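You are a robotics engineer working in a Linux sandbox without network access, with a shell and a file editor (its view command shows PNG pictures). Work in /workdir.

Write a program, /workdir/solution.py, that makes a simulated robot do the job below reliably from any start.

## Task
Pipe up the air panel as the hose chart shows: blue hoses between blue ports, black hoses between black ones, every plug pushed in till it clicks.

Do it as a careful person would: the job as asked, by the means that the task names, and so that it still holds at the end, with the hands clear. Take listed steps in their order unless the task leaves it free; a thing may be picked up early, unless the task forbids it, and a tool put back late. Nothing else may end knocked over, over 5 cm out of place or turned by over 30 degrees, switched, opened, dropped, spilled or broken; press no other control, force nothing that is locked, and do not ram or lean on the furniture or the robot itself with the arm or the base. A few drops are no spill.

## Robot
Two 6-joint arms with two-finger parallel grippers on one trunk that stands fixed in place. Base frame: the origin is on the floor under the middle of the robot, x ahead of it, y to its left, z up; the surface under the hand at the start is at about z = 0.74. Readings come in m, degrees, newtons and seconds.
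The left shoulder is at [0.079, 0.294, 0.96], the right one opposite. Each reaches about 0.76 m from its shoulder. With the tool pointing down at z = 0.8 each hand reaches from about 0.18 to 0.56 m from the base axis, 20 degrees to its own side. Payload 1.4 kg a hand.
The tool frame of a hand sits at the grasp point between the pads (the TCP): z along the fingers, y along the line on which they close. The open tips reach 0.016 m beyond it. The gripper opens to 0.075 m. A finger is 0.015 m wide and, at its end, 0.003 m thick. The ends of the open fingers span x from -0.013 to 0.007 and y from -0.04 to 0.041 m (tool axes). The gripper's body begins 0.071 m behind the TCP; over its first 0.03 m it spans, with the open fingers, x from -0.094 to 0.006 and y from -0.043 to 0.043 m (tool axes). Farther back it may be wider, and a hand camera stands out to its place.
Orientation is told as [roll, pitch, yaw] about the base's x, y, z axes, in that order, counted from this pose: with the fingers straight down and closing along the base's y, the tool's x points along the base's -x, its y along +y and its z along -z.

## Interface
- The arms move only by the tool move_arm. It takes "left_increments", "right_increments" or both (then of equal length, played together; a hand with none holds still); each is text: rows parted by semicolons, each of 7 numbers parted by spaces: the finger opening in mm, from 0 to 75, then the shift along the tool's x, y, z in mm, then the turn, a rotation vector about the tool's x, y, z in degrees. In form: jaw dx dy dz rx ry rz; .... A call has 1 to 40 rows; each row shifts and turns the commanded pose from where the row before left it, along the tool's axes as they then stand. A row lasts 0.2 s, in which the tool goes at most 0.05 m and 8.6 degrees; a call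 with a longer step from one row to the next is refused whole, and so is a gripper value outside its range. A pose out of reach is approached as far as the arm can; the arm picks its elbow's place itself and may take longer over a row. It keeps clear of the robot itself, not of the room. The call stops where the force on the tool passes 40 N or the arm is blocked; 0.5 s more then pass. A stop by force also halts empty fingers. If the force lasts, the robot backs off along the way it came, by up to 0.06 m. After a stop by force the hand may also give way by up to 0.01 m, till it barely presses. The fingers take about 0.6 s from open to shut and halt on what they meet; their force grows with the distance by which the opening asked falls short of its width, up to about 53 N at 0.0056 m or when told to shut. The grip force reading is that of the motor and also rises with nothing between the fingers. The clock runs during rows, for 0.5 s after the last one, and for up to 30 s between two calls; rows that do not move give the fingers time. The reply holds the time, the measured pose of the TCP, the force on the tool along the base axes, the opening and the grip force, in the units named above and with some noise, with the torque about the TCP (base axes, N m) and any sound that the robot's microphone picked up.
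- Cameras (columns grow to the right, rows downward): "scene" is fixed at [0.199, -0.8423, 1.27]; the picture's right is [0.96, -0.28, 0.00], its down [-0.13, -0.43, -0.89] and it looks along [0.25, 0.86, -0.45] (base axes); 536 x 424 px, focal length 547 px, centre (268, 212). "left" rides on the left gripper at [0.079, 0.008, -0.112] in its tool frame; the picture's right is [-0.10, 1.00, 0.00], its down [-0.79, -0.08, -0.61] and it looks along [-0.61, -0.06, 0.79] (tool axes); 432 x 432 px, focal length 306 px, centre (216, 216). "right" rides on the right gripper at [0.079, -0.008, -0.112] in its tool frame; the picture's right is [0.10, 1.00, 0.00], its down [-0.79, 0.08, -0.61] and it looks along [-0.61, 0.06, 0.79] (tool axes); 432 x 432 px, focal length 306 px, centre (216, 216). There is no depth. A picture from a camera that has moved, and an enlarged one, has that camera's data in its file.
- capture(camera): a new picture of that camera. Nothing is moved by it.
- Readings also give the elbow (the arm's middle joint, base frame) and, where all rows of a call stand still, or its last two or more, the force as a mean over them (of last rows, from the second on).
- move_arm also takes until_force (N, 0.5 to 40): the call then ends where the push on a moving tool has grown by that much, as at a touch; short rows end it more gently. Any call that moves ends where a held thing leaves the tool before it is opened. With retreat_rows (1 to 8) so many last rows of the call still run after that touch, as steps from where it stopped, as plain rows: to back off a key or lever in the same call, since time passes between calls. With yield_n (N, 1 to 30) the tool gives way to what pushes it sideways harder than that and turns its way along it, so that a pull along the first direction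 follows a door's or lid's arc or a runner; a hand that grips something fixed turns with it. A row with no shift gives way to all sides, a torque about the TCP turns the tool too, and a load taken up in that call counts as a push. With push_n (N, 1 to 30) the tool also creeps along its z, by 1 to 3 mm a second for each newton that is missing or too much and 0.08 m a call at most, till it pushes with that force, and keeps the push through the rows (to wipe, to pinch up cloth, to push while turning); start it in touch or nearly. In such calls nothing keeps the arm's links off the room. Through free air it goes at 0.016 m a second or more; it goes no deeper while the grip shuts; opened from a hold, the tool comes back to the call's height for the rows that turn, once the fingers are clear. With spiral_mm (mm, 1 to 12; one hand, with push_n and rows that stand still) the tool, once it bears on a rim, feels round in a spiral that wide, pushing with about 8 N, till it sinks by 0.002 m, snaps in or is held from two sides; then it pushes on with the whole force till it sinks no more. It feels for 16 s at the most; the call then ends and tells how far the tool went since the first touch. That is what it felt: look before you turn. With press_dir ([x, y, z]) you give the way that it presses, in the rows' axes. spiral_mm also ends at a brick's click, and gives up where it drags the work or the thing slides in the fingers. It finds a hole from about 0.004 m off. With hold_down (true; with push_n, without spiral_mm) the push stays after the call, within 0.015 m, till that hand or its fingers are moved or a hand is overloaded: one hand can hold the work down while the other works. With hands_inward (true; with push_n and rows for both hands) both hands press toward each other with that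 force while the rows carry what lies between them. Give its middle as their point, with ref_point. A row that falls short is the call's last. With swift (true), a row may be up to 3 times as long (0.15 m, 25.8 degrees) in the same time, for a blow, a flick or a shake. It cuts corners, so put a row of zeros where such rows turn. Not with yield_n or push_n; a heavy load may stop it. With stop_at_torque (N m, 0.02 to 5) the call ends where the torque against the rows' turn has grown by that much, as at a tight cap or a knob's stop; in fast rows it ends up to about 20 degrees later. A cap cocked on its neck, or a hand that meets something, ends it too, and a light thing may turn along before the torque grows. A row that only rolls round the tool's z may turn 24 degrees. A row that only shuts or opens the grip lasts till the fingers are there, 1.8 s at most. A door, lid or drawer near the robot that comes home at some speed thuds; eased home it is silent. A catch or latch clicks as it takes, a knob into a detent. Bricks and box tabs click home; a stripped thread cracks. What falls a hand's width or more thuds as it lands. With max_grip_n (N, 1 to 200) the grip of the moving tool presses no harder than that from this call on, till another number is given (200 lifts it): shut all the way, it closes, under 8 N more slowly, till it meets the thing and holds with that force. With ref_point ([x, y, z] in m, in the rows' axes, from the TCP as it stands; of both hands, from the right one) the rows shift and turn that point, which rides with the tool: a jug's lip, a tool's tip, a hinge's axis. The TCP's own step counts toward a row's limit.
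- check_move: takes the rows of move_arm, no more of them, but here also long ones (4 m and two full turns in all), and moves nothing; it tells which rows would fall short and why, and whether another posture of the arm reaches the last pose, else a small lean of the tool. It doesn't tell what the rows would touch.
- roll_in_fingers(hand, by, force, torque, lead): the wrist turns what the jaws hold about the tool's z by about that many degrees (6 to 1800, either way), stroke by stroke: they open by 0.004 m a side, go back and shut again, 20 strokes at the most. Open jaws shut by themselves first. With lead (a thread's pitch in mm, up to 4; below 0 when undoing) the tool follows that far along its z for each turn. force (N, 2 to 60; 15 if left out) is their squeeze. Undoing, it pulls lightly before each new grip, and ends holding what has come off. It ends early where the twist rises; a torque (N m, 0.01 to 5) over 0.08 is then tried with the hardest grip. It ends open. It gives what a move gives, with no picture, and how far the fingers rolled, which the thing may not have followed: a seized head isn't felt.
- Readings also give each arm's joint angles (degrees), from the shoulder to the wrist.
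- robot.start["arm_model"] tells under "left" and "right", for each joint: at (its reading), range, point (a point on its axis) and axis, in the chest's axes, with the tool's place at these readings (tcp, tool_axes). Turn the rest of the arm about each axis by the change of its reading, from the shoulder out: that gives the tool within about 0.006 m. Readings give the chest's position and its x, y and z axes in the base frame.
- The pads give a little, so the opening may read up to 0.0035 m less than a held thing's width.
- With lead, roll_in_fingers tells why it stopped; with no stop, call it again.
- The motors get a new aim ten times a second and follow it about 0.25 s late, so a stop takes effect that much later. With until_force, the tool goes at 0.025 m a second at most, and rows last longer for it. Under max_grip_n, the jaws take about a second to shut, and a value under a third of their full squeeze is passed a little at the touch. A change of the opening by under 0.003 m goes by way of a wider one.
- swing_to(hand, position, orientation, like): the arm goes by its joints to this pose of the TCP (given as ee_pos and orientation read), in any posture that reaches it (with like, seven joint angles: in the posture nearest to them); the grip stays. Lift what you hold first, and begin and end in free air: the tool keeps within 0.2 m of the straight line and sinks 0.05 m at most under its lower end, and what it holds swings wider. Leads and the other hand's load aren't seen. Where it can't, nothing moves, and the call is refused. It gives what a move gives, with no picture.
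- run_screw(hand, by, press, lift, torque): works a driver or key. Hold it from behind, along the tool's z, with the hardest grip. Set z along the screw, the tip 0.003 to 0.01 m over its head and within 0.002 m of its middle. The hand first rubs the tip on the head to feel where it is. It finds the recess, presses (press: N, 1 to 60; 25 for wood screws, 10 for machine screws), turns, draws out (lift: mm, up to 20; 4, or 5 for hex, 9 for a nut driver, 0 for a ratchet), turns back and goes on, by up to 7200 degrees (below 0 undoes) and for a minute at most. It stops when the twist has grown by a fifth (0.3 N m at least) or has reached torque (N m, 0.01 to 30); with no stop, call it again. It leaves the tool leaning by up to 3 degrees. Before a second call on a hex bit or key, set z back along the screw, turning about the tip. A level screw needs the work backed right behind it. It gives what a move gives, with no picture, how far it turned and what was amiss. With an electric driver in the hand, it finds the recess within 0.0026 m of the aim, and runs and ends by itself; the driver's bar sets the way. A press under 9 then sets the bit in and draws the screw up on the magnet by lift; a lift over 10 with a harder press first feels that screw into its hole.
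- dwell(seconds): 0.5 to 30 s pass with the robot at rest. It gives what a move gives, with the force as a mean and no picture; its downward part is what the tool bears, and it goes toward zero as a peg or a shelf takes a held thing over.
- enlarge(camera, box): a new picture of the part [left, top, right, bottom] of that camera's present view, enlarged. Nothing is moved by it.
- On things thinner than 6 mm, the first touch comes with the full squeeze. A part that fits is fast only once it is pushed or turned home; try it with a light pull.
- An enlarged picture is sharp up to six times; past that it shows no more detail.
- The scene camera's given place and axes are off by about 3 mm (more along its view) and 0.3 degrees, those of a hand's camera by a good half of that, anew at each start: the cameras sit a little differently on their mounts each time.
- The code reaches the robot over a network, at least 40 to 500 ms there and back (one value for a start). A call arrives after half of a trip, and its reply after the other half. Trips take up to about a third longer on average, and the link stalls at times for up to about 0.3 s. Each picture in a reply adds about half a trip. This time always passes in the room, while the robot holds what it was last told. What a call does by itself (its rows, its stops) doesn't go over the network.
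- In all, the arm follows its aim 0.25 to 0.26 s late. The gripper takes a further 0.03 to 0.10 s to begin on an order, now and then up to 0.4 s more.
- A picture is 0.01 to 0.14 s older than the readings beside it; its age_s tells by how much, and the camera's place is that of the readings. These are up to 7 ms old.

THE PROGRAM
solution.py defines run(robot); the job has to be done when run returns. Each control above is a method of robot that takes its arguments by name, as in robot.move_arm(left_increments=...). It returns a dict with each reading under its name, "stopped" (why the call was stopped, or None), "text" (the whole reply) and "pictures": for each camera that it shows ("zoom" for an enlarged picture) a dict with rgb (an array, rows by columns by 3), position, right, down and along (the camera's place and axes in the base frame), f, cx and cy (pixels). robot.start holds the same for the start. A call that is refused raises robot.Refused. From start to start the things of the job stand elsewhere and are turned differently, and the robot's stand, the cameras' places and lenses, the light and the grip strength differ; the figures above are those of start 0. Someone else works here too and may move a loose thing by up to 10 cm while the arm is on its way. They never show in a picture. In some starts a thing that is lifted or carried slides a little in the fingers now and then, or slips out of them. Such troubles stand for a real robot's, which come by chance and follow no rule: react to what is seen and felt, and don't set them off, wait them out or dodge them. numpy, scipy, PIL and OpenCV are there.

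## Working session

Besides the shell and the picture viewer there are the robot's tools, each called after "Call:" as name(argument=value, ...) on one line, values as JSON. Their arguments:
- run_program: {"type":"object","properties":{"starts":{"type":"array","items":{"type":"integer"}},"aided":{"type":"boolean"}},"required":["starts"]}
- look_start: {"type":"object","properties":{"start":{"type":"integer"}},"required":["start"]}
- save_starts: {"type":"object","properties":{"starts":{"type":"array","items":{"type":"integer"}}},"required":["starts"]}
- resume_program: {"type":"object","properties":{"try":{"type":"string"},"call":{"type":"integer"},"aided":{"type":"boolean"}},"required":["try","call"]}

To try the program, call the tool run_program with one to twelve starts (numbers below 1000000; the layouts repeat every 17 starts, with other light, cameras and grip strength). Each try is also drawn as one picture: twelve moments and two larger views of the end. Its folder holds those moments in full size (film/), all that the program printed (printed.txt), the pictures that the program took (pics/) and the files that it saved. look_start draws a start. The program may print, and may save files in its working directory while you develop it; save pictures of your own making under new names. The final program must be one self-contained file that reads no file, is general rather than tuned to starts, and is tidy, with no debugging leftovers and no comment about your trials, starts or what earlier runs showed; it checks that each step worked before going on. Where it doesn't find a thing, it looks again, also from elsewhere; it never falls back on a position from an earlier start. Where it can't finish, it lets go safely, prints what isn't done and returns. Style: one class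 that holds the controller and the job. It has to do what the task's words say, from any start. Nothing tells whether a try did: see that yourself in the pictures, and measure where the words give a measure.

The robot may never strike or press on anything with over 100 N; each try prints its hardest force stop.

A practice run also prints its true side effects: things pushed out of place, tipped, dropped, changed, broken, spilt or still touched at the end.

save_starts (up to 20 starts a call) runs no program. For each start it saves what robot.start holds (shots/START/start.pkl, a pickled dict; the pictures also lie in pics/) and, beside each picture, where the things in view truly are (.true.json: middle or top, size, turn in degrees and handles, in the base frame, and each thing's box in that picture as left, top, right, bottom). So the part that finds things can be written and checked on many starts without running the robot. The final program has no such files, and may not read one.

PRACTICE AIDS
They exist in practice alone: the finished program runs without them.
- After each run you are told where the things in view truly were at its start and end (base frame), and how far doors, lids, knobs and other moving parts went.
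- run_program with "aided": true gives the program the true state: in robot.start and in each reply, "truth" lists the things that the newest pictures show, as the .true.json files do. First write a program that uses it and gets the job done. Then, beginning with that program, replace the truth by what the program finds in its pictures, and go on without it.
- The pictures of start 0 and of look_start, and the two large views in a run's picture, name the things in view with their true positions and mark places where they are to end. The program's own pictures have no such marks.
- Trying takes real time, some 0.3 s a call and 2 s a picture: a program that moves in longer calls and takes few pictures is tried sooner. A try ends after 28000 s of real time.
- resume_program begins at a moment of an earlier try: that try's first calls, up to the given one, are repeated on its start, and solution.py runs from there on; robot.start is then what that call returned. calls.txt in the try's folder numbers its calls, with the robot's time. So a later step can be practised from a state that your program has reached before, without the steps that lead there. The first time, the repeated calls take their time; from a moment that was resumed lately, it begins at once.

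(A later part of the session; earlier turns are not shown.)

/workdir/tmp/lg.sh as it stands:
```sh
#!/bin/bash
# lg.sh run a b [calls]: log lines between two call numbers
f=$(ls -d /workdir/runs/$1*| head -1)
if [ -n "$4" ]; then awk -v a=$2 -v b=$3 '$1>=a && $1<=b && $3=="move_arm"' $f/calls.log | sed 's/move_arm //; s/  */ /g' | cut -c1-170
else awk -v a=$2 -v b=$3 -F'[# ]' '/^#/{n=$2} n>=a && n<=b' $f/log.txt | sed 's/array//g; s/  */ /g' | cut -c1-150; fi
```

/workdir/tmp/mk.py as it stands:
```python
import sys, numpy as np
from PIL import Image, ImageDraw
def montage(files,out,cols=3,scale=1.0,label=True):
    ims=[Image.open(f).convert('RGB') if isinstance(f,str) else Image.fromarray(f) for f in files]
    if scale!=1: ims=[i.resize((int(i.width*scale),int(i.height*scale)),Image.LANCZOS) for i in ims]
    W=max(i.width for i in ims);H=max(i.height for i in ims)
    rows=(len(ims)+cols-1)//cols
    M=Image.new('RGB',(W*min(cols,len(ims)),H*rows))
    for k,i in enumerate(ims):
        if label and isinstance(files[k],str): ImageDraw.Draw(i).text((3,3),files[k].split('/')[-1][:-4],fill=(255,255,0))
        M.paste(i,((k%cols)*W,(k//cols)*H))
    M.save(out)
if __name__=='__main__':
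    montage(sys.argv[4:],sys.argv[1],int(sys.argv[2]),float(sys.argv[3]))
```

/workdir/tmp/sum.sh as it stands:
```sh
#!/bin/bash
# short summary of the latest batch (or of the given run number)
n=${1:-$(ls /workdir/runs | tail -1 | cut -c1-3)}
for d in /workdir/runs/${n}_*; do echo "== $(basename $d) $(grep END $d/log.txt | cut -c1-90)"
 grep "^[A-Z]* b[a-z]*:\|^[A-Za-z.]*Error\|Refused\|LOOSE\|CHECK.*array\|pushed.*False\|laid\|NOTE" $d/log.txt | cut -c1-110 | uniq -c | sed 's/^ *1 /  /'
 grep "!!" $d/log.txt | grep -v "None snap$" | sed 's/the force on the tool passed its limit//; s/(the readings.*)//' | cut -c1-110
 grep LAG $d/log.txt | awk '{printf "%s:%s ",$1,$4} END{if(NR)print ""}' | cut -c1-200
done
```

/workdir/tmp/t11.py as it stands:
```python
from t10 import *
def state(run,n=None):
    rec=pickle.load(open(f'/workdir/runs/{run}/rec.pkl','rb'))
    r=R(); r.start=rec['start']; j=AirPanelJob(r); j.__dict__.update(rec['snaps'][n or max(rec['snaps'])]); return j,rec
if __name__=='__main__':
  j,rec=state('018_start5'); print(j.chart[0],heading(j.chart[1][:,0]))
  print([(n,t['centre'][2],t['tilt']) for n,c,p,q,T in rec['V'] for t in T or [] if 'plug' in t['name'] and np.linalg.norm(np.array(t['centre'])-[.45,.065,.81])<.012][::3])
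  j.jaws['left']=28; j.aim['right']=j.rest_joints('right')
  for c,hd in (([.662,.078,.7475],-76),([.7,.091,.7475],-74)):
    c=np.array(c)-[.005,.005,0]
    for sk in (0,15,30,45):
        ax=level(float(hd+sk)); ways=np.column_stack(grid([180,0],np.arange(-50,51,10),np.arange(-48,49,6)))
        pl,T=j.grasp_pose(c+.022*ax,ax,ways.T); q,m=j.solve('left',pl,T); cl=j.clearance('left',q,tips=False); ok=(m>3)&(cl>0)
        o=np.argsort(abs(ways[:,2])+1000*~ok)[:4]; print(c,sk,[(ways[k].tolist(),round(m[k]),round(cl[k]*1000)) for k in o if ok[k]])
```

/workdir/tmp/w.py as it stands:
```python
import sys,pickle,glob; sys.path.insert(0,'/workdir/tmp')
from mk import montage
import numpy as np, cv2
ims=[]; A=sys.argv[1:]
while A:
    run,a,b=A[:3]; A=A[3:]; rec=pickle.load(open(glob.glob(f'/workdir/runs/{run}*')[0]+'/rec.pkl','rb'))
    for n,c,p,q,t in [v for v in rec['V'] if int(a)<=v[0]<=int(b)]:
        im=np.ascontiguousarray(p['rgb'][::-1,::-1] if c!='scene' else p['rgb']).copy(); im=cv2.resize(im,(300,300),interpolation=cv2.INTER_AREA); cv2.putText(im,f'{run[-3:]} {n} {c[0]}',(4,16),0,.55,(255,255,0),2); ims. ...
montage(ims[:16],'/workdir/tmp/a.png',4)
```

Call:
run_program(starts=[1701,1702,1713,1714,1715,1700,1703,1705,1706,1712], aided=true)

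```text
start 1701: the program ran to its end; ended at 893 s after 525 calls; force stops 0; side effects: none; picture: runs/036_start1701/film.png
truly, at the start (base frame, m): blue air hose middle [0.308, 0.235, 0.743]; blue hose plug middle [0.274, 0.129, 0.746], turned 168.0 degrees; blue hose plug middle [0.313, 0.124, 0.746], turned 170.0 degrees; black air hose middle [0.32, -0.349, 0.743]; black hose plug middle [0.263, -0.253, 0.746], turned 22.0 degrees; black hose plug middle [0.301, -0.239, 0.746], turned 24.0 degrees; blue air hose middle [0.42, 0.265, 0.743]; blue hose plug middle [0.424, 0.154, 0.746], turned -173.0 degrees; blue hose plug middle [0.463, 0.163, 0.746], turned -170.0 degrees; black air hose middle [0.408, -0.375, 0.743]; black hose plug middle [0.411, -0.264, 0.746], turned -10.0 degrees; black hose plug middle [0.45, -0.273, 0.746], turned -8.0 degrees; blue air hose middle [0.563, 0.25, 0.743]; blue hose plug middle [0.515, 0.15, 0.746], turned 160.0 degrees; blue hose plug middle [0.554, 0.14, 0.746], turned 163.0 degrees; black air hose middle [0.603, -0.372, 0.743]
truly, at the end (base frame, m): blue air hose middle [0.456, -0.029, 0.908]; blue hose plug middle [0.4, 0.015, 0.807], turned 124.0 degrees; blue hose plug middle [0.48, -0.07, 0.807], turned 144.0 degrees; black air hose middle [0.485, -0.102, 0.9]; black hose plug middle [0.525, -0.175, 0.807], turned 45.0 degrees; black hose plug middle [0.4, -0.087, 0.807], turned 50.0 degrees; blue air hose middle [0.462, -0.106, 0.906]; blue hose plug middle [0.4, -0.053, 0.807], turned 179.0 degrees; blue hose plug middle [0.48, -0.175, 0.807], turned 163.0 degrees; black air hose middle [0.49, 0.018, 0.846]; black hose plug middle [0.525, -0.069, 0.807], turned 51.0 degrees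; black hose plug middle [0.4, -0.019, 0.809], turned 29.0 degrees; blue air hose middle [0.458, -0.052, 0.905]; blue hose plug middle [0.48, 0.035, 0.807], turned 136.0 degrees; blue hose plug middle [0.4, -0.121, 0.807], turned 139.0 degrees; black air hose middle [0.468, -0.058, 0.897]

start 1702: the program ran to its end; ended at 885 s after 481 calls; force stops 0; side effects: none; picture: runs/036_start1702/film.png
truly, at the start (base frame, m): blue air hose middle [0.314, 0.281, 0.743]; blue hose plug middle [0.391, 0.202, 0.746], turned -147.0 degrees; black air hose middle [0.395, -0.355, 0.743]; black hose plug middle [0.378, -0.246, 0.746], turned 0.0 degrees; black hose plug middle [0.418, -0.247, 0.746], turned 2.0 degrees; blue air hose middle [0.508, 0.303, 0.743]; blue hose plug middle [0.468, 0.2, 0.746], turned 165.0 degrees; blue hose plug middle [0.507, 0.192, 0.746], turned 167.0 degrees; black air hose middle [0.508, -0.369, 0.743]; black hose plug middle [0.457, -0.271, 0.746], turned 19.0 degrees; black hose plug middle [0.495, -0.259, 0.746], turned 21.0 degrees; blue air hose middle [0.607, 0.313, 0.743]; blue hose plug middle [0.578, 0.206, 0.746], turned 170.0 degrees; blue hose plug middle [0.618, 0.203, 0.746], turned 173.0 degrees; black air hose middle [0.565, -0.331, 0.743]; black hose plug middle [0.532, -0.225, 0.746], turned 8.0 degrees
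truly, at the end (base frame, m): blue air hose middle [0.51, -0.007, 0.903]; blue hose plug middle [0.531, 0.085, 0.807], turned 135.0 degrees; blue hose plug middle [0.45, -0.071, 0.807], turned 157.0 degrees; black air hose middle [0.525, -0.011, 0.897]; black hose plug middle [0.45, -0.105, 0.807], turned 46.0 degrees; black hose plug middle [0.574, 0.086, 0.807], turned -22.0 degrees; blue air hose middle [0.511, 0.027, 0.907]; blue hose plug middle [0.45, 0.065, 0.807], turned 140.0 degrees; blue hose plug middle [0.53, -0.02, 0.807], turned 149.0 degrees; black air hose middle [0.541, -0.049, 0.895]; black hose plug middle [0.575, -0.125, 0.807], turned 53.0 degrees; black hose plug middle [0.45, -0.037, 0.808], turned 16.0 degrees; blue air hose middle [0.521, -0.051, 0.902]; blue hose plug middle [0.45, -0.003, 0.807], turned 166.0 degrees; blue hose plug middle [0.53, -0.125, 0.807], turned -150.0 degrees; black air hose middle [0.546, 0.064, 0.845]

start 1713: the program ran to its end; ended at 942 s after 532 calls; force stops 0; side effects: none; picture: runs/036_start1713/film.png
truly, at the start (base frame, m): blue air hose middle [0.335, 0.18, 0.743]; blue hose plug middle [0.285, 0.081, 0.746], turned 159.0 degrees; blue hose plug middle [0.324, 0.07, 0.746], turned 162.0 degrees; black air hose middle [0.332, -0.472, 0.743]; black hose plug middle [0.316, -0.361, 0.746], turned 2.0 degrees; black hose plug middle [0.355, -0.366, 0.746], turned 3.0 degrees; blue air hose middle [0.431, 0.168, 0.743]; blue hose plug middle [0.4, 0.062, 0.746], turned 169.0 degrees; blue hose plug middle [0.44, 0.058, 0.746], turned 172.0 degrees; black air hose middle [0.416, -0.491, 0.743]; black hose plug middle [0.407, -0.381, 0.746], turned 15.0 degrees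; black hose plug middle [0.443, -0.384, 0.746], turned -6.0 degrees; blue air hose middle [0.509, 0.184, 0.743]; blue hose plug middle [0.495, 0.074, 0.746], turned 179.0 degrees; blue hose plug middle [0.535, 0.076, 0.746], turned -179.0 degrees; black air hose middle [0.476, -0.488, 0.743]
truly, at the end (base frame, m): blue air hose middle [0.469, -0.204, 0.903]; blue hose plug middle [0.4, -0.153, 0.807], turned 170.0 degrees; blue hose plug middle [0.48, -0.275, 0.807], turned -170.0 degrees; black air hose middle [0.475, -0.153, 0.898]; black hose plug middle [0.4, -0.255, 0.807], turned 48.0 degrees; black hose plug middle [0.526, -0.065, 0.808], turned 20.0 degrees; blue air hose middle [0.46, -0.124, 0.906]; blue hose plug middle [0.4, -0.085, 0.807], turned 127.0 degrees; blue hose plug middle [0.48, -0.17, 0.807], turned 157.0 degrees; black air hose middle [0.484, -0.088, 0.828]; black hose plug middle [0.525, -0.17, 0.807], turned 57.0 degrees; black hose plug middle [0.4, -0.119, 0.807], turned 26.0 degrees; blue air hose middle [0.456, -0.154, 0.905]; blue hose plug middle [0.48, -0.065, 0.808], turned 137.0 degrees; blue hose plug middle [0.4, -0.221, 0.808], turned 133.0 degrees; black air hose middle [0.49, -0.196, 0.894]

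start 1714: the program ran to its end; ended at 820 s after 490 calls; force stops 0; side effects: none; picture: runs/036_start1714/film.png
truly, at the start (base frame, m): blue air hose middle [0.374, 0.236, 0.743]; blue hose plug middle [0.311, 0.146, 0.746], turned 151.0 degrees; blue hose plug middle [0.347, 0.129, 0.746], turned 153.0 degrees; black air hose middle [0.308, -0.44, 0.743]; black hose plug middle [0.264, -0.338, 0.746], turned 14.0 degrees; black hose plug middle [0.303, -0.329, 0.746], turned 16.0 degrees; blue air hose middle [0.465, 0.227, 0.743]; blue hose plug middle [0.429, 0.122, 0.746], turned 167.0 degrees; blue hose plug middle [0.469, 0.116, 0.746], turned 170.0 degrees; black air hose middle [0.449, -0.441, 0.743]; black hose plug middle [0.409, -0.338, 0.746], turned 12.0 degrees; black hose plug middle [0.448, -0.331, 0.746], turned 14.0 degrees; blue air hose middle [0.52, 0.2, 0.743]; blue hose plug middle [0.5, 0.091, 0.746], turned 177.0 degrees; blue hose plug middle [0.54, 0.091, 0.746], turned 178.0 degrees; black air hose middle [0.596, -0.431, 0.743]
truly, at the end (base frame, m): blue air hose middle [0.461, -0.075, 0.906]; blue hose plug middle [0.4, -0.035, 0.807], turned 122.0 degrees; blue hose plug middle [0.48, -0.12, 0.807], turned 166.0 degrees; black air hose middle [0.491, -0.149, 0.895]; black hose plug middle [0.525, -0.226, 0.808], turned 44.0 degrees; black hose plug middle [0.4, -0.137, 0.807], turned 48.0 degrees; blue air hose middle [0.469, -0.153, 0.903]; blue hose plug middle [0.4, -0.103, 0.807], turned 170.0 degrees; blue hose plug middle [0.48, -0.225, 0.807], turned -180.0 degrees; black air hose middle [0.492, -0.031, 0.841]; black hose plug middle [0.525, -0.119, 0.808], turned 51.0 degrees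; black hose plug middle [0.4, -0.069, 0.807], turned 26.0 degrees; blue air hose middle [0.467, -0.104, 0.901]; blue hose plug middle [0.48, -0.015, 0.807], turned 129.0 degrees; blue hose plug middle [0.4, -0.171, 0.807], turned 169.0 degrees; black air hose middle [0.474, -0.114, 0.896]

start 1715: the program ran to its end; ended at 798 s after 482 calls; force stops 0; side effects: none; picture: runs/036_start1715/film.png
truly, at the start (base frame, m): blue air hose middle [0.395, 0.343, 0.744]; blue hose plug middle [0.331, 0.255, 0.746], turned -23.0 degrees; blue hose plug middle [0.365, 0.235, 0.746], turned -23.0 degrees; black air hose middle [0.323, -0.284, 0.743]; black hose plug middle [0.341, -0.175, 0.746], turned -18.0 degrees; black hose plug middle [0.379, -0.189, 0.746], turned -16.0 degrees; blue air hose middle [0.43, 0.388, 0.744]; blue hose plug middle [0.446, 0.277, 0.747], turned -119.0 degrees; blue hose plug middle [0.478, 0.292, 0.746], turned 14.0 degrees; black air hose middle [0.503, -0.334, 0.743]; black hose plug middle [0.466, -0.23, 0.746], turned 11.0 degrees; black hose plug middle [0.505, -0.223, 0.746], turned 13.0 degrees; blue air hose middle [0.621, 0.348, 0.743]; blue hose plug middle [0.563, 0.253, 0.746], turned 155.0 degrees; blue hose plug middle [0.601, 0.239, 0.746], turned 157.0 degrees; black air hose middle [0.614, -0.301, 0.743]
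truly, at the end (base frame, m): blue air hose middle [0.519, 0.077, 0.9]; blue hose plug middle [0.45, 0.115, 0.807], turned 141.0 degrees; blue hose plug middle [0.53, 0.03, 0.807], turned 163.0 degrees; black air hose middle [0.524, 0.047, 0.895]; black hose plug middle [0.45, -0.055, 0.807], turned 47.0 degrees; black hose plug middle [0.574, 0.135, 0.807], turned -1.0 degrees; blue air hose middle [0.522, -0.005, 0.902]; blue hose plug middle [0.45, 0.047, 0.807], turned 174.0 degrees; blue hose plug middle [0.53, -0.075, 0.807], turned 175.0 degrees; black air hose middle [0.543, 0.118, 0.844]; black hose plug middle [0.575, 0.031, 0.808], turned 55.0 degrees; black hose plug middle [0.45, 0.081, 0.808], turned -2.0 degrees; blue air hose middle [0.494, 0.056, 0.908]; blue hose plug middle [0.53, 0.135, 0.807], turned 147.0 degrees; blue hose plug middle [0.45, -0.021, 0.808], turned 122.0 degrees; black air hose middle [0.543, 0.002, 0.894]

start 1700: the program ran to its end; ended at 980 s after 546 calls; force stops 0; side effects: none; picture: runs/036_start1700/film.png
truly, at the start (base frame, m): blue air hose middle [0.416, 0.358, 0.744]; blue hose plug middle [0.385, 0.253, 0.746], turned -6.0 degrees; blue hose plug middle [0.423, 0.247, 0.746], turned -3.0 degrees; black air hose middle [0.295, -0.293, 0.742]; black hose plug middle [0.316, -0.184, 0.746], turned -22.0 degrees; black hose plug middle [0.353, -0.199, 0.746], turned -22.0 degrees; blue air hose middle [0.448, 0.381, 0.744]; blue hose plug middle [0.467, 0.271, 0.747], turned 9.0 degrees; blue hose plug middle [0.505, 0.286, 0.746], turned 22.0 degrees; black air hose middle [0.466, -0.336, 0.743]; black hose plug middle [0.46, -0.226, 0.746], turned -6.0 degrees; black hose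 plug middle [0.5, -0.231, 0.746], turned -4.0 degrees; blue air hose middle [0.669, 0.365, 0.743]; blue hose plug middle [0.592, 0.285, 0.746], turned 142.0 degrees; blue hose plug middle [0.625, 0.263, 0.746], turned 144.0 degrees; black air hose middle [0.634, -0.319, 0.743]
truly, at the end (base frame, m): blue air hose middle [0.535, 0.09, 0.883]; blue hose plug middle [0.45, 0.115, 0.807], turned 140.0 degrees; blue hose plug middle [0.529, 0.03, 0.807], turned 179.0 degrees; black air hose middle [0.544, 0.006, 0.889]; black hose plug middle [0.575, -0.075, 0.807], turned 60.0 degrees; black hose plug middle [0.45, 0.013, 0.807], turned 19.0 degrees; blue air hose middle [0.521, -0.006, 0.902]; blue hose plug middle [0.45, 0.047, 0.808], turned 174.0 degrees; blue hose plug middle [0.53, -0.075, 0.807], turned 178.0 degrees; black air hose middle [0.538, 0.12, 0.84]; black hose plug middle [0.575, 0.031, 0.808], turned 59.0 degrees; black hose plug middle [0.45, 0.081, 0.807], turned -3.0 degrees; blue air hose middle [0.514, 0.045, 0.899]; blue hose plug middle [0.45, -0.021, 0.807], turned 66.0 degrees; blue hose plug middle [0.53, 0.135, 0.807], turned -60.0 degrees; black air hose middle [0.495, 0.055, 0.889]

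start 1703: the program ran to its end; ended at 1451 s after 790 calls; force stops 0; side effects: none; picture: runs/036_start1703/film.png
truly, at the start (base frame, m): blue air hose middle [0.455, 0.21, 0.743]; blue hose plug middle [0.357, 0.156, 0.746], turned 131.0 degrees; blue hose plug middle [0.414, 0.098, 0.746], turned 149.0 degrees; black air hose middle [0.395, -0.479, 0.743]; black hose plug middle [0.388, -0.369, 0.746], turned -5.0 degrees; black hose plug middle [0.427, -0.373, 0.746], turned -3.0 degrees; blue air hose middle [0.507, 0.231, 0.746]; blue hose plug middle [0.486, 0.123, 0.746], turned 167.0 degrees; blue hose plug middle [0.511, 0.126, 0.747], turned -154.0 degrees; black air hose middle [0.477, -0.431, 0.743]; black hose plug middle [0.469, -0.321, 0.746], turned -4.0 degrees; black hose plug middle [0.508, -0.325, 0.746], turned -2.0 degrees; blue air hose middle [0.685, 0.146, 0.743]; blue hose plug middle [0.662, 0.037, 0.746], turned 174.0 degrees; blue hose plug middle [0.702, 0.036, 0.746], turned 176.0 degrees; black air hose middle [0.668, -0.453, 0.743]
truly, at the end (base frame, m): blue air hose middle [0.527, -0.075, 0.895]; blue hose plug middle [0.45, -0.035, 0.807], turned 124.0 degrees; blue hose plug middle [0.53, -0.12, 0.808], turned 156.0 degrees; black air hose middle [0.544, -0.034, 0.84]; black hose plug middle [0.575, -0.119, 0.807], turned 45.0 degrees; black hose plug middle [0.45, -0.069, 0.807], turned -1.0 degrees; blue air hose middle [0.518, -0.154, 0.903]; blue hose plug middle [0.45, -0.103, 0.807], turned 157.0 degrees; blue hose plug middle [0.53, -0.225, 0.807], turned -147.0 degrees; black air hose middle [0.54, -0.148, 0.894]; black hose plug middle [0.575, -0.225, 0.807], turned 47.0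 degrees; black hose plug middle [0.45, -0.137, 0.807], turned 27.0 degrees; blue air hose middle [0.502, -0.101, 0.906]; blue hose plug middle [0.53, -0.015, 0.807], turned 133.0 degrees; blue hose plug middle [0.45, -0.171, 0.807], turned 140.0 degrees; black air hose middle [0.522, -0.1, 0.897]

start 1705: the program ran to its end; ended at 937 s after 584 calls; force stops 0; side effects: none; picture: runs/036_start1705/film.png
truly, at the start (base frame, m): blue air hose middle [0.312, 0.273, 0.743]; blue hose plug middle [0.32, 0.162, 0.746], turned -169.0 degrees; blue hose plug middle [0.359, 0.172, 0.746], turned -167.0 degrees; black air hose middle [0.326, -0.268, 0.743]; black hose plug middle [0.308, -0.158, 0.746], turned 0.0 degrees; black hose plug middle [0.348, -0.159, 0.746], turned 2.0 degrees; blue air hose middle [0.418, 0.308, 0.743]; blue hose plug middle [0.435, 0.198, 0.746], turned -166.0 degrees; blue hose plug middle [0.472, 0.211, 0.746], turned -163.0 degrees; black air hose middle [0.466, -0.344, 0.743]; black hose plug middle [0.475, -0.233, 0.746], turned -13.0 degrees; black hose plug middle [0.514, -0.244, 0.746], turned -11.0 degrees; blue air hose middle [0.646, 0.188, 0.743]; blue hose plug middle [0.662, 0.078, 0.746], turned -166.0 degrees; blue hose plug middle [0.7, 0.091, 0.746], turned -164.0 degrees; black air hose middle [0.601, -0.344, 0.743]
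truly, at the end (base frame, m): blue air hose middle [0.535, 0.034, 0.885]; blue hose plug middle [0.45, 0.065, 0.807], turned 125.0 degrees; blue hose plug middle [0.53, -0.02, 0.808], turned 178.0 degrees; black air hose middle [0.522, 0.0, 0.895]; black hose plug middle [0.45, -0.105, 0.807], turned 51.0 degrees; black hose plug middle [0.574, 0.085, 0.807], turned -25.0 degrees; blue air hose middle [0.519, -0.054, 0.903]; blue hose plug middle [0.45, -0.003, 0.807], turned 170.0 degrees; blue hose plug middle [0.53, -0.125, 0.807], turned -180.0 degrees; black air hose middle [0.543, 0.066, 0.838]; black hose plug middle [0.575, -0.019, 0.808], turned 53.0 degrees; black hose plug middle [0.45, 0.031, 0.807], turned -12.0 degrees; blue air hose middle [0.505, -0.005, 0.906]; blue hose plug middle [0.53, 0.085, 0.807], turned 132.0 degrees; blue hose plug middle [0.45, -0.071, 0.807], turned 143.0 degrees; black air hose middle [0.541, -0.044, 0.891]

start 1706: the program ran to its end; ended at 1171 s after 612 calls; force stops 0; side effects: none; picture: runs/036_start1706/film.png
truly, at the start (base frame, m): blue air hose middle [0.362, 0.3, 0.745]; blue hose plug middle [0.287, 0.219, 0.746], turned -32.0 degrees; blue hose plug middle [0.319, 0.198, 0.746], turned -33.0 degrees; black air hose middle [0.321, -0.376, 0.744]; black hose plug middle [0.23, -0.303, 0.746], turned 41.0 degrees; black hose plug middle [0.3, -0.264, 0.747], turned 13.0 degrees; blue air hose middle [0.372, 0.299, 0.745]; blue hose plug middle [0.386, 0.188, 0.747], turned -155.0 degrees; blue hose plug middle [0.417, 0.2, 0.746], turned -165.0 degrees; black air hose middle [0.329, -0.338, 0.744]; black hose plug middle [0.345, -0.226, 0.746], turned 163.0 degrees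; black hose plug middle [0.383, -0.243, 0.746], turned 161.0 degrees; blue air hose middle [0.505, 0.284, 0.743]; blue hose plug middle [0.475, 0.178, 0.746], turned 170.0 degrees; blue hose plug middle [0.514, 0.174, 0.746], turned 172.0 degrees; black air hose middle [0.559, -0.361, 0.743]
truly, at the end (base frame, m): blue air hose middle [0.429, -0.061, 0.895]; blue hose plug middle [0.35, -0.002, 0.808], turned 169.0 degrees; blue hose plug middle [0.43, -0.125, 0.808], turned 167.0 degrees; black air hose middle [0.435, -0.047, 0.893]; black hose plug middle [0.351, -0.036, 0.809], turned -58.0 degrees; black hose plug middle [0.475, -0.125, 0.807], turned 46.0 degrees; blue air hose middle [0.417, 0.003, 0.9]; blue hose plug middle [0.35, -0.071, 0.807], turned -56.0 degrees; blue hose plug middle [0.43, 0.085, 0.808], turned -40.0 degrees; black air hose middle [0.417, -0.005, 0.896]; black hose plug middle [0.475, 0.085, 0.807], turned -164.0 degrees; black hose plug middle [0.35, -0.105, 0.807], turned -142.0 degrees; blue air hose middle [0.434, 0.018, 0.889]; blue hose plug middle [0.35, 0.065, 0.808], turned 129.0 degrees; blue hose plug middle [0.43, -0.02, 0.807], turned 148.0 degrees; black air hose middle [0.442, 0.069, 0.845]

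start 1712: the program ran to its end; ended at 1218 s after 770 calls; force stops 6, the hardest at 43 N; side effects: none; picture: runs/036_start1712/film.png
truly, at the start (base frame, m): blue air hose middle [0.432, 0.272, 0.743]; blue hose plug middle [0.368, 0.182, 0.746], turned 153.0 degrees; blue hose plug middle [0.405, 0.165, 0.746], turned 155.0 degrees; black air hose middle [0.353, -0.301, 0.744]; black hose plug middle [0.315, -0.198, 0.746], turned 11.0 degrees; black hose plug middle [0.354, -0.191, 0.746], turned -171.0 degrees; blue air hose middle [0.521, 0.294, 0.745]; blue hose plug middle [0.453, 0.209, 0.746], turned -26.0 degrees; blue hose plug middle [0.499, 0.181, 0.747], turned -41.0 degrees; black air hose middle [0.396, -0.373, 0.743]; black hose plug middle [0.363, -0.267, 0.746], turned 8.0 degrees; black hose plug middle [0.403, -0.262, 0.746], turned 11.0 degrees; blue air hose middle [0.528, 0.265, 0.743]; blue hose plug middle [0.551, 0.157, 0.746], turned 26.0 degrees; blue hose plug middle [0.588, 0.172, 0.746], turned 19.0 degrees; black air hose middle [0.597, -0.404, 0.743]
truly, at the end (base frame, m): blue air hose middle [0.469, -0.141, 0.828]; blue hose plug middle [0.53, -0.175, 0.807], turned -168.0 degrees; blue hose plug middle [0.45, -0.053, 0.807], turned 176.0 degrees; black air hose middle [0.544, -0.089, 0.886]; black hose plug middle [0.575, -0.175, 0.807], turned 49.0 degrees; black hose plug middle [0.45, -0.087, 0.807], turned 23.0 degrees; blue air hose middle [0.538, -0.016, 0.884]; blue hose plug middle [0.45, 0.015, 0.807], turned 137.0 degrees; blue hose plug middle [0.53, -0.07, 0.807], turned 162.0 degrees; black air hose middle [0.528, -0.055, 0.895]; black hose plug middle [0.45, -0.155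, 0.807], turned 43.0 degrees; black hose plug middle [0.575, 0.035, 0.807], turned 0.0 degrees; blue air hose middle [0.499, -0.037, 0.905]; blue hose plug middle [0.53, 0.035, 0.807], turned -93.0 degrees; blue hose plug middle [0.45, -0.121, 0.807], turned 115.0 degrees; black air hose middle [0.542, 0.017, 0.828]
```

```bash
cd /workdir && tmp/sum.sh | head -90; python3 tmp/t53.py 036 | awk '$8<0' | cut -c1-70
```

```text
== 036_start1700 #546 t980 END seated [0, 1, 2, 3, 4, 5, 6, 7, 8, 9, 10, 11]
  #428 t754  NOTE lay_out 100
  #444 t789  NOTE done True [0.645 0.383 0.742]
== 036_start1701 #525 t893 END seated [0, 1, 2, 3, 4, 5, 6, 7, 8, 9, 10, 11]
      2 FEED black: the hanging plug was lost from sight
  #417 t722 LOOSE 1 [0.4, -0.019, 0.809] 1
  #438 t748 LOOSE 1 [0.4, -0.019, 0.809] 1
  STOPPER blue: a move was stopped in row 9 (left hand): the held thing left the tool; the commanded pose is now
  #439 t750 LOOSE 1 [0.4, -0.019, 0.809] 1
  STOPPER blue: the left hand holds no plug (opening 0.0 mm)
  #442 t756 LOOSE 1 [0.4, -0.019, 0.809] 1
  #461 t779 LOOSE 1 [0.4, -0.019, 0.809] 1
  #474 t812 LOOSE 1 [0.4, -0.019, 0.809] 1
#439 t750   !! move_arm stopped in row 9 (left hand): the held thing left the tool; the commanded pose is now 
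#439:158 
== 036_start1702 #481 t884 END seated [0, 1, 2, 3, 4, 5, 6, 7, 8, 9, 10, 11]
== 036_start1703 #790 t1451 END seated [0, 1, 2, 3, 4, 5, 6, 7, 8, 9, 10, 11]
  #319 t556  NOTE lay_out 89
  #332 t595  NOTE done True [0.509 0.188 0.743]
  EJECT blue: the left hand holds no plug (opening 0.0 mm)
  #379 t676  NOTE lay_out 113
  #395 t716  NOTE done True [0.602 0.276 0.743]
  #505 t905  NOTE lay_out 116
  #505 t905  NOTE done False [0.602 0.276 0.743]
  #531 t951  laid [ 0.461 -0.338  0.813]
  STOPPER black: the plug isn't where it was
  #637 t1159  NOTE lay_out 64
  STOPPER blue: the left hand caught no hose
  #666 t1220  NOTE lay_out 70
  #681 t1260  NOTE done True [0.684 0.229 0.743]
== 036_start1705 #584 t937 END seated [0, 1, 2, 3, 4, 5, 6, 7, 8, 9, 10, 11]
  #98 t159  pushed right False calls 8 gap [ 0.4 -1.1  7.9] 
  #433 t690  pushed right False calls 8 gap [ 0.5 -1.2  9. ] 
  #454 t714  pushed right False calls 8 gap [1.1 0.1 6.6] 
  #487 t766  NOTE lay_out 111
  #504 t804  NOTE done True [0.617 0.266 0.743]
== 036_start1706 #611 t1170 END seated [0, 1, 2, 3, 4, 5, 6, 7, 8, 9, 10, 11]
  #191 t360  pushed right False calls 8 gap [ 0.4 -1.2  6.8] 
  #493 t934  NOTE lay_out 93
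  #505 t967  NOTE done True [0.207 0.222 0.743]
  STOPPER blue: a move was out of reach
  STOPPER blue: a move was refused
  #582 t1113 LOOSE 3 [0.351, -0.036, 0.809] 3
== 036_start1712 #770 t1218 END seated [0, 1, 2, 3, 4, 5, 6, 7, 8, 9, 10, 11]
  #412 t690  pushed left False calls 8 gap [ 0.8 -0.3  7. ] 
  #512 t851  pushed left False calls 8 gap [0.1 0.3 7.4] 
  #534 t878  pushed left False calls 8 gap [-0.1 -0.7  7.5] 
  #554 t902  pushed left False calls 8 gap [ 0.4 -0.2  7.6] 
  STOPPER blue: a move was stopped in row 6 (left hand): the force on the tool passed its limit at 41 N (the rea
  STOPPER blue: a move was stopped in row 6 (left hand): the force on the tool passed its limit at 43 N (the rea
      2 STOPPER blue: a move was stopped in row 5 (left hand): the force on the tool passed its limit at 40 N (the rea
  STOPPER blue: a move was stopped in row 5 (left hand): the force on the tool passed its limit at 42 N (the rea
  STOPPER blue: a move was stopped in row 4 (left hand): the force on the tool passed its limit at 40 N (the rea
  #717 t1138  pushed left False calls 8 gap [-3.6  0.3  6.6] 
#577 t926   !! move_arm stopped in row 6 (left hand):  at 41 N ; the commanded pose is now the measured one No
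#593 t951   !! move_arm stopped in row 6 (left hand):  at 43 N ; the commanded pose is now the measured one No
#609 t975   !! move_arm stopped in row 5 (left hand):  at 40 N ; the commanded pose is now the measured one No
#627 t1000   !! move_arm stopped in row 5 (left hand):  at 40 N ; the commanded pose is now the measured one N
#643 t1026   !! move_arm stopped in row 5 (left hand):  at 42 N ; the commanded pose is now the measured one N
#667 t1055   !! move_arm stopped in row 4 (left hand):  at 40 N ; the commanded pose is now the measured one N
== 036_start1713 #532 t942 END seated [0, 1, 2, 3, 4, 5, 6, 7, 8, 9, 10, 11]
  #465 t837  pushed left False calls 8 gap [ 0.9 -0.3  7. ] 
  #481 t860  pushed left False calls 8 gap [ 0.3 -1.1  8.3] 
== 036_start1714 #490 t820 END seated [0, 1, 2, 3, 4, 5, 6, 7, 8, 9, 10, 11]
== 036_start1715 #482 t798 END seated [0, 1, 2, 3, 4, 5, 6, 7, 8, 9, 10, 11]
2 10 712 l side 1.0 lean -2.8 z 6 -> -3.0 z 5 -5 47
```

```bash
cd /workdir && tmp/lg.sh 036_start1712 488 600 | grep -v "held right\|JUDGE\|hanging" | cut -c1-150 | head -70; python3 tmp/w.py 036_start1712 494 600
```

```text
#491 t819 grip right c [0.361 0.163 0.892] err [-3.8 2.3 5. ] tilt 2/3 w 0.0118
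#492 t819 STEP (4, 6) held ['left', 'right'] seated [0, 1, 2, 3, 5, 7, 8, 9, 10, 11]
#494 t826 held left True 2 tip [18. 2.1 33.8] ang 38.0 side -0.0 out 27.6 off 6.1 c [0.527 0.039 1.035] err [-1.7 5.1 3.6] tilt 1/2
#496 t830 at ports {'left': 6, 'right': 4} {'left': -47, 'right': 5}
#497 t830 held left True 3 tip [17.9 2.7 33.7] ang 38.3 side -0.0 out 27.5 off 5.9 c [0.522 0.038 0.872] err [-1.6 1.8 0.9] tilt 0/1
#501 t833 port None
#501 t833 held left True 3 tip [18.2 2.2 33.6] ang 38.3 side 0.0 out 27.7 off 5.7 c [0.52 0.039 0.836] err [-0.9 4.1 0.7] tilt 0/1
#504 t836 port None
#504 t836 held left True 3 tip [18. 2.6 33.5] ang 38.3 side 0.0 out 27.5 off 5.7 c [0.521 0.039 0.826] err [-0.6 3.9 -1.5] tilt 0/1
#512 t851 pushed left False calls 8 gap [0.1 0.3 7.4] 
#514 t852 held left True 3 tip [21. 1.7 34.7] ang 38.3 side 0.0 out 30.6 off 4.8 c [0.517 0.038 0.815] err [-1. 1.2 -3.9] tilt 2/6
#518 t856 port (([0.5268, 0.0377, 0.7963]), ([ 5.6, -0.9, -0.7]))
#518 t856 held left True 3 tip [18.2 2. 33.7] ang 38.3 side 0.0 out 27.7 off 5.7 c [0.522 0.039 0.842] err [-2.3 0.6 -1. ] tilt 0/8
#522 t860 port (([0.5283, 0.0391, 0.7954]), ([ 2.8, -0.1, -1.8]))
#522 t860 held left True 3 tip [18.6 2. 34. ] ang 38.3 side 0.0 out 28.2 off 5.8 c [0.524 0.041 0.825] err [-0.8 2.2 -1.6] tilt 0/8
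#526 t863 port (([0.5292, 0.04 , 0.7963]), ([ 1.8, -0.3, 0.4]))
#526 t863 held left True 3 tip [18.3 2.3 33.8] ang 38.3 side 0.0 out 27.8 off 5.7 c [0.527 0.041 0.826] err [ 0.1 3.4 -1. ] tilt 0/8
#534 t878 pushed left False calls 8 gap [-0.1 -0.7 7.5] 
#536 t879 held left True 3 tip [17.7 1.9 33.7] ang 38.3 side 0.0 out 27.4 off 6.0 c [0.523 0.041 0.817] err [ 0.9 0.7 -0.8] tilt 2/18
#539 t882 port (([0.5271, 0.0371, 0.7969]), ([ 5.9, -1.5, -0.2]))
#539 t882 held left True 3 tip [17.9 1.7 33.7] ang 38.3 side 0.0 out 27.5 off 5.9 c [0.523 0.037 0.837] err [-0.4 -1.6 -1.2] tilt 1/20
#543 t886 port (([0.5283, 0.0388, 0.7953]), ([ 2.7, 0. , -2.5]))
#543 t886 held left True 3 tip [18.1 2. 33.8] ang 38.3 side 0.0 out 27.7 off 5.9 c [0.526 0.037 0.826] err [ 0.4 0.2 -3. ] tilt 0/20
#546 t888 port (([0.528 , 0.0393, 0.7951]), ([ 0.6, -0.7, -0.8]))
#546 t888 held left True 3 tip [17.9 2. 33.5] ang 38.3 side 0.0 out 27.4 off 5.8 c [0.529 0.039 0.825] err [-0.1 0.5 -3.1] tilt 0/20
#554 t902 pushed left False calls 8 gap [ 0.4 -0.2 7.6] 
#556 t904 held left True 3 tip [16.6 1.5 33. ] ang 38.3 side 0.0 out 26.0 off 6.2 c [0.526 0.037 0.816] err [ 2.1 -2.3 -1.3] tilt 2/33
#560 t908 port (([0.5278, 0.0379, 0.7962]), ([ 6.6, -0.8, -0.8]))
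#560 t908 held left True 3 tip [16.5 1.1 33.3] ang 38.3 side 0.0 out 26.1 off 6.4 c [0.518 0.042 0.837] err [ 0.8 -2.9 -1.3] tilt 0/35
#564 t912 port (([0.5284, 0.0405, 0.7953]), ([ 2.1, 0.9, -1.8]))
#564 t912 held left True 3 tip [16.5 1.2 32.7] ang 38.3 side 0.0 out 25.8 off 6.0 c [0.524 0.043 0.826] err [ 1.8 -1.1 -2.7] tilt 0/35
#567 t914 port (([0.5275, 0.0406, 0.7954]), ([-0.4, -0.5, -0.2]))
#567 t914 held left True 3 tip [17. 1.7 33.1] ang 38.3 side 0.0 out 26.4 off 6.1 c [0.526 0.044 0.825] err [ 1. -1.5 -3.5] tilt 0/35
#571 t917 port (([0.5279, 0.0393, 0.7957]), ([ 0.5, -1.4, 0.3]))
#571 t917 held left True 3 tip [17.1 1.3 33.2] ang 38.3 side 0.0 out 26.5 off 6.0 c [0.525 0.044 0.829] err [ 1.6 -1.5 -3. ] tilt 0/35
#573 t918 port (([0.528 , 0.0394, 0.7953]), ([ 0.6, -0.5, -0.7]))
#573 t918 held left True 3 tip [16.7 1.2 33. ] ang 38.3 side 0.0 out 26.1 off 6.1 c [0.525 0.043 0.826] err [ 1.9 -1.7 -2.9] tilt 0/35
#577 t926 !! move_arm stopped in row 6 (left hand): the force on the tool passed its limit at 41 N (the readings are from after the stop); the command
STOPPER blue: a move was stopped in row 6 (left hand): the force on the tool passed its limit at 41 N (the readings are from after the stop); the comm
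#577 t926 STEP (4, 6) held ['left', 'right'] seated [0, 1, 2, 3, 5, 7, 8, 9, 10, 11]
#579 t933 held left True 3 tip [15.4 1.2 32.3] ang 38.3 side 0.0 out 24.6 off 6.4 c [0.521 0.035 1.025] err [ 0.6 -3. 2.2] tilt 0/42
#581 t937 at ports {'left': 6, 'right': 4} {'left': -47, 'right': 5}
#582 t937 held left True 3 tip [14.9 0.9 32.6] ang 38.3 side 0.0 out 24.5 off 6.9 c [0.521 0.038 0.865] err [ 2.7 -1.8 -1.3] tilt 1/42
#586 t940 port (([0.5284, 0.0397, 0.7958]), ([ 7.2, 1. , -1.2]))
#586 t940 held left True 3 tip [15.1 1.5 32.3] ang 38.3 side 0.0 out 24.4 off 6.6 c [0.523 0.039 0.838] err [ 2.6 -2.7 -1.7] tilt 0/41
#589 t943 port (([0.5281, 0.0396, 0.7956]), ([ 1. , -1.5, -0.9]))
#589 t943 held left True 3 tip [14.7 1.8 32.3] ang 38.3 side 0.0 out 24.1 off 6.8 c [0.528 0.041 0.826] err [ 2.8 -2.3 -1.7] tilt 0/42
#593 t951 !! move_arm stopped in row 6 (left hand): the force on the tool passed its limit at 43 N (the readings are from after the stop); the command
STOPPER blue: a move was stopped in row 6 (left hand): the force on the tool passed its limit at 43 N (the readings are from after the stop); the comm
#593 t951 STEP (4, 6) held ['left', 'right'] seated [0, 1, 2, 3, 5, 7, 8, 9, 10, 11]
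#595 t958 held left True 3 tip [13.7 0.8 31.6] ang 38.3 side 0.0 out 22.9 off 6.9 c [0.523 0.037 1.024] err [ 3.1 -5.6 0.8] tilt 1/46
#597 t962 at ports {'left': 6, 'right': 4} {'left': -47, 'right': 5}
#598 t962 held left True 3 tip [14.4 0. 31.7] ang 38.3 side 0.0 out 23.5 off 6.5 c [0.52 0.038 0.866] err [ 3.6 -6.3 -2. ] tilt 1/47
#600 t964 port None
#600 t964 held left True 3 tip [12.1 0.9 31.1] ang 38.3 side 0.0 out 21.4 off 7.5 c [0.523 0.038 0.839] err [ 6.1 -5.7 -1.6] tilt 0/46
```

View /workdir/tmp/a.png

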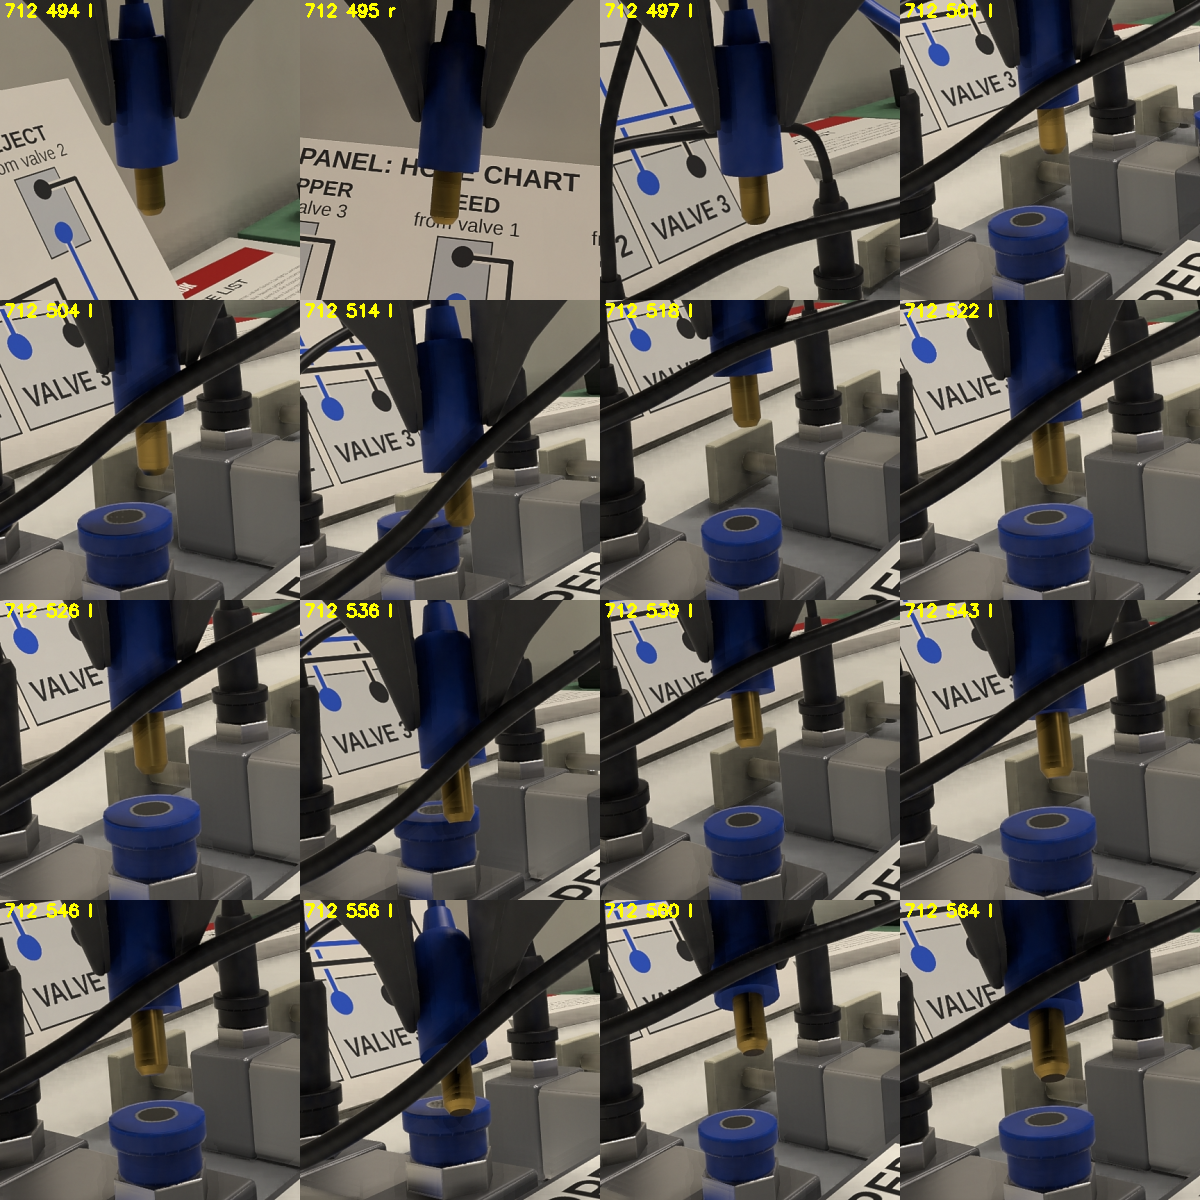

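```bash
cd /workdir && for a in "036_start1705 80 98" "036_start1705 415 472" "036_start1706 172 191" "036_start1713 448 496" "036_start1712 395 412" "033_start170 278 296"; do set -- $a; echo "== $a"; tmp/lg.sh $1 $2 $3 | grep "port\|held\|pushed" | sed 's/side.*err/err/; s/ t[0-9]* / /; s/(([^)]*), //' | awk '{printf "%s%s",$0,($2=="port"?" | ":"\n")}' | cut -c1-140 | tail -14; done; python3 tmp/w.py 036_start1705 86 92 036_start1705 422 426 036_start1705 444 447 036_start1706 180 184 036_start1713 454 458 036_start1713 471 474 036_start1712 401 405 033_start170 285 289
```

```text
== 036_start1705 80 98
#84 held right False 2 tip [18.7 0.8 31.2] ang 38.7 err [-3.3 1.1 -0.4] tilt 1/1
#87 port ([ 2. , -0.9, 0. ])) | #87 held right True 3 tip [18.4 0.5 31.2] ang 40.1 err [-2.4 -1.9 0.4] tilt 1/1
#90 port ([ 0.2, 0.9, -0.7])) | #90 held right True 4 tip [18.1 0.4 31.6] ang 38.6 err [-2.2 -0.9 -0.1] tilt 2/1
#98 pushed right False calls 8 gap [ 0.4 -1.1 7.9] 
== 036_start1705 415 472
#419 held right True 3 tip [17.9 0.5 30. ] ang 37.2 err [-4.3 0.5 -1.1] tilt 1/1
#423 port ([ 1.1, 1.4, -1.9])) | #423 held right True 3 tip [19.1 0.9 30.3] ang 37.2 err [-5.3 0.1 -1.7] tilt 0/1
#425 port ([ 1.3, 1.7, -0.5])) | #425 held right True 4 tip [18.4 0.2 29.7] ang 37.2 err [-4.7 -0.2 -1.2] tilt 0/1
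#433 pushed right False calls 8 gap [ 0.5 -1.2 9. ] 
#435 held right True 5 tip [18.3 0.5 29.3] ang 32.7 err [-2.7 3.2 -0.2] tilt 4/8
#439 port ([ 2.3, 2.2, -1.2])) | #439 held right True 5 tip [18.6 0.6 29.5] ang 32.7 err [-2.2 2.2 -1. ] tilt 0/4
#443 port ([-1.6, 0.7, -0.1])) | #443 held right True 5 tip [18.6 0.7 29.4] ang 32.7 err [-3. 3.3 -0.7] tilt 0/4
#446 port ([-0.5, 0.5, 0.7])) | #446 held right True 5 tip [18.5 0.7 29.5] ang 32.7 err [-3.9 3.9 -0.3] tilt 0/4
#454 pushed right False calls 8 gap [1.1 0.1 6.6] 
#456 held right True 5 tip [18.2 0.3 29.3] ang 32.7 err [-1.9 1.7 -0.2] tilt 0/4
#460 port ([ 0.8, 1.1, -1.1])) | #460 held right True 6 tip [19.2 0.3 27.8] ang 29.7 err [-2.4 1.2 -0.5] tilt 3/4
#463 port ([-0.1, 1.1, 0.4])) | #463 held right True 6 tip [19.1 0.6 27.8] ang 29.7 err [-3.9 2.3 -0.4] tilt 0/1
#469 pushed right True calls 6 gap [0.2 0.3 6.6] true miss (ahead,left) [ 0.4 -0.8] tilt 1
== 036_start1706 172 191
#176 held right True 3 tip [21.8 0.3 23.7] ang 31.8 err [-9.6 3.1 0.4] tilt 0/0
#178 port ([ 0.1, -0.8, -0.2])) | #178 held right True 4 tip [21.7 0.2 23.6] ang 32.1 err [-10.8 3.1 0.2] tilt 0/0
#180 port ([-0.4, -0.7, 0.2])) | #180 held right True 5 tip [22.4 0.5 23.2] ang 32.1 err [-11. 2.3 -0.3] tilt 0/0
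#183 port ([-0.3, 1. , 0.5])) | #183 held right True 6 tip [22.3 0. 23.4] ang 32.1 err [-11.7 3.6 0.4] tilt 0/0
#191 pushed right False calls 8 gap [ 0.4 -1.2 6.8] 
== 036_start1713 448 496
#448 held right True 2 tip [25.2 0.6 22.6] ang 30.1 err [-1.4 1.5 -2. ] tilt 0/1
#449 at ports {'left': 6, 'right': 4} {'left': -47, 'right': -2}
#450 held left True 3 tip [17.9 0.5 32.8] ang 37.7 err [-5.1 0.9 -3.3] tilt 1/1
#454 port ([ 2.4, 1.2, -2.1])) | #454 held left True 3 tip [18.4 0.7 32.5] ang 37.7 err [-4. 2.9 -3.9] tilt 0/2
#457 port ([-0.3, -0.2, -0.6])) | #457 held left True 3 tip [18.3 0.6 32.7] ang 37.7 err [-5.1 2.4 -4.8] tilt 0/1
#465 pushed left False calls 8 gap [ 0.9 -0.3 7. ] 
#467 held left True 3 tip [18.3 1. 32.5] ang 37.7 err [-5.1 0.4 -3.2] tilt 2/12
#471 port ([ 0.8, -0.6, -1.7])) | #471 held left True 3 tip [18.6 0.7 32.4] ang 37.7 err [-4.6 0.3 -3.7] tilt 0/14
#473 port ([ 0.3, 0.5, -0.6])) | #473 held left True 3 tip [18.3 0.6 32.6] ang 37.7 err [-5. -0.1 -4.1] tilt 0/14
#481 pushed left False calls 8 gap [ 0.3 -1.1 8.3] 
#483 held left True 3 tip [18.2 1. 33.1] ang 37.7 err [-4.7 1. -3.2] tilt 2/10
#487 port ([ 0.8, -0.9, -1.4])) | #487 held left True 3 tip [17.8 0.9 32.6] ang 37.7 err [-4.8 0.3 -3.3] tilt 0/11
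#491 port ([ 0.9, 1.1, -1.2])) | #491 held left True 3 tip [18.4 1.3 32.8] ang 37.7 err [-4.3 1.6 -4.9] tilt 0/11
== 036_start1712 395 412
#395 held right True 2 tip [19.2 1.1 31. ] ang 38.1 err [-6. 4.7 -2.5] tilt 2/2
#396 at ports {'left': 7, 'right': 5} {'left': -47, 'right': 47}
#397 held left True 2 tip [24.9 2.8 23.4] ang 32.5 err [-1.1 7.4 -0.7] tilt 0/1
#401 port None | #401 held left True 3 tip [24.8 2.2 23.6] ang 32.0 err [-2.1 5.7 -1.6] tilt 0/1
#404 port None | #404 held left True 4 tip [24.6 2.2 24.2] ang 32.3 err [-2.1 5.8 -3. ] tilt 0/1
#412 pushed left False calls 8 gap [ 0.8 -0.3 7. ] 
== 033_start170 278 296
#278 at ports {'left': 2, 'right': 10} {'left': -5, 'right': 47}
#279 held left True 3 tip [19.5 -1. 28.8] ang 37.8 err [-1.7 1.5 -1.4] tilt 1/1
#282 port ([-1.7, -0.2, 0.7])) | #282 held left True 4 tip [19.5 -0.8 28.4] ang 38.4 err [-3.3 0.4 -0.4] tilt 1/1
#284 port ([ 0.7, 1.6, -0.7])) | #284 held left True 5 tip [19.5 -0.9 28.3] ang 38.7 err [-2.6 1.7 -0.7] tilt 0/1
#288 port ([ 0.6, -1.6, 0.5])) | #288 held left True 6 tip [19.3 -0.8 28.5] ang 38.4 err [-3.7 0.3 -0.3] tilt 0/0
#296 pushed left False calls 8 gap [0.6 0.8 7.3] 
```

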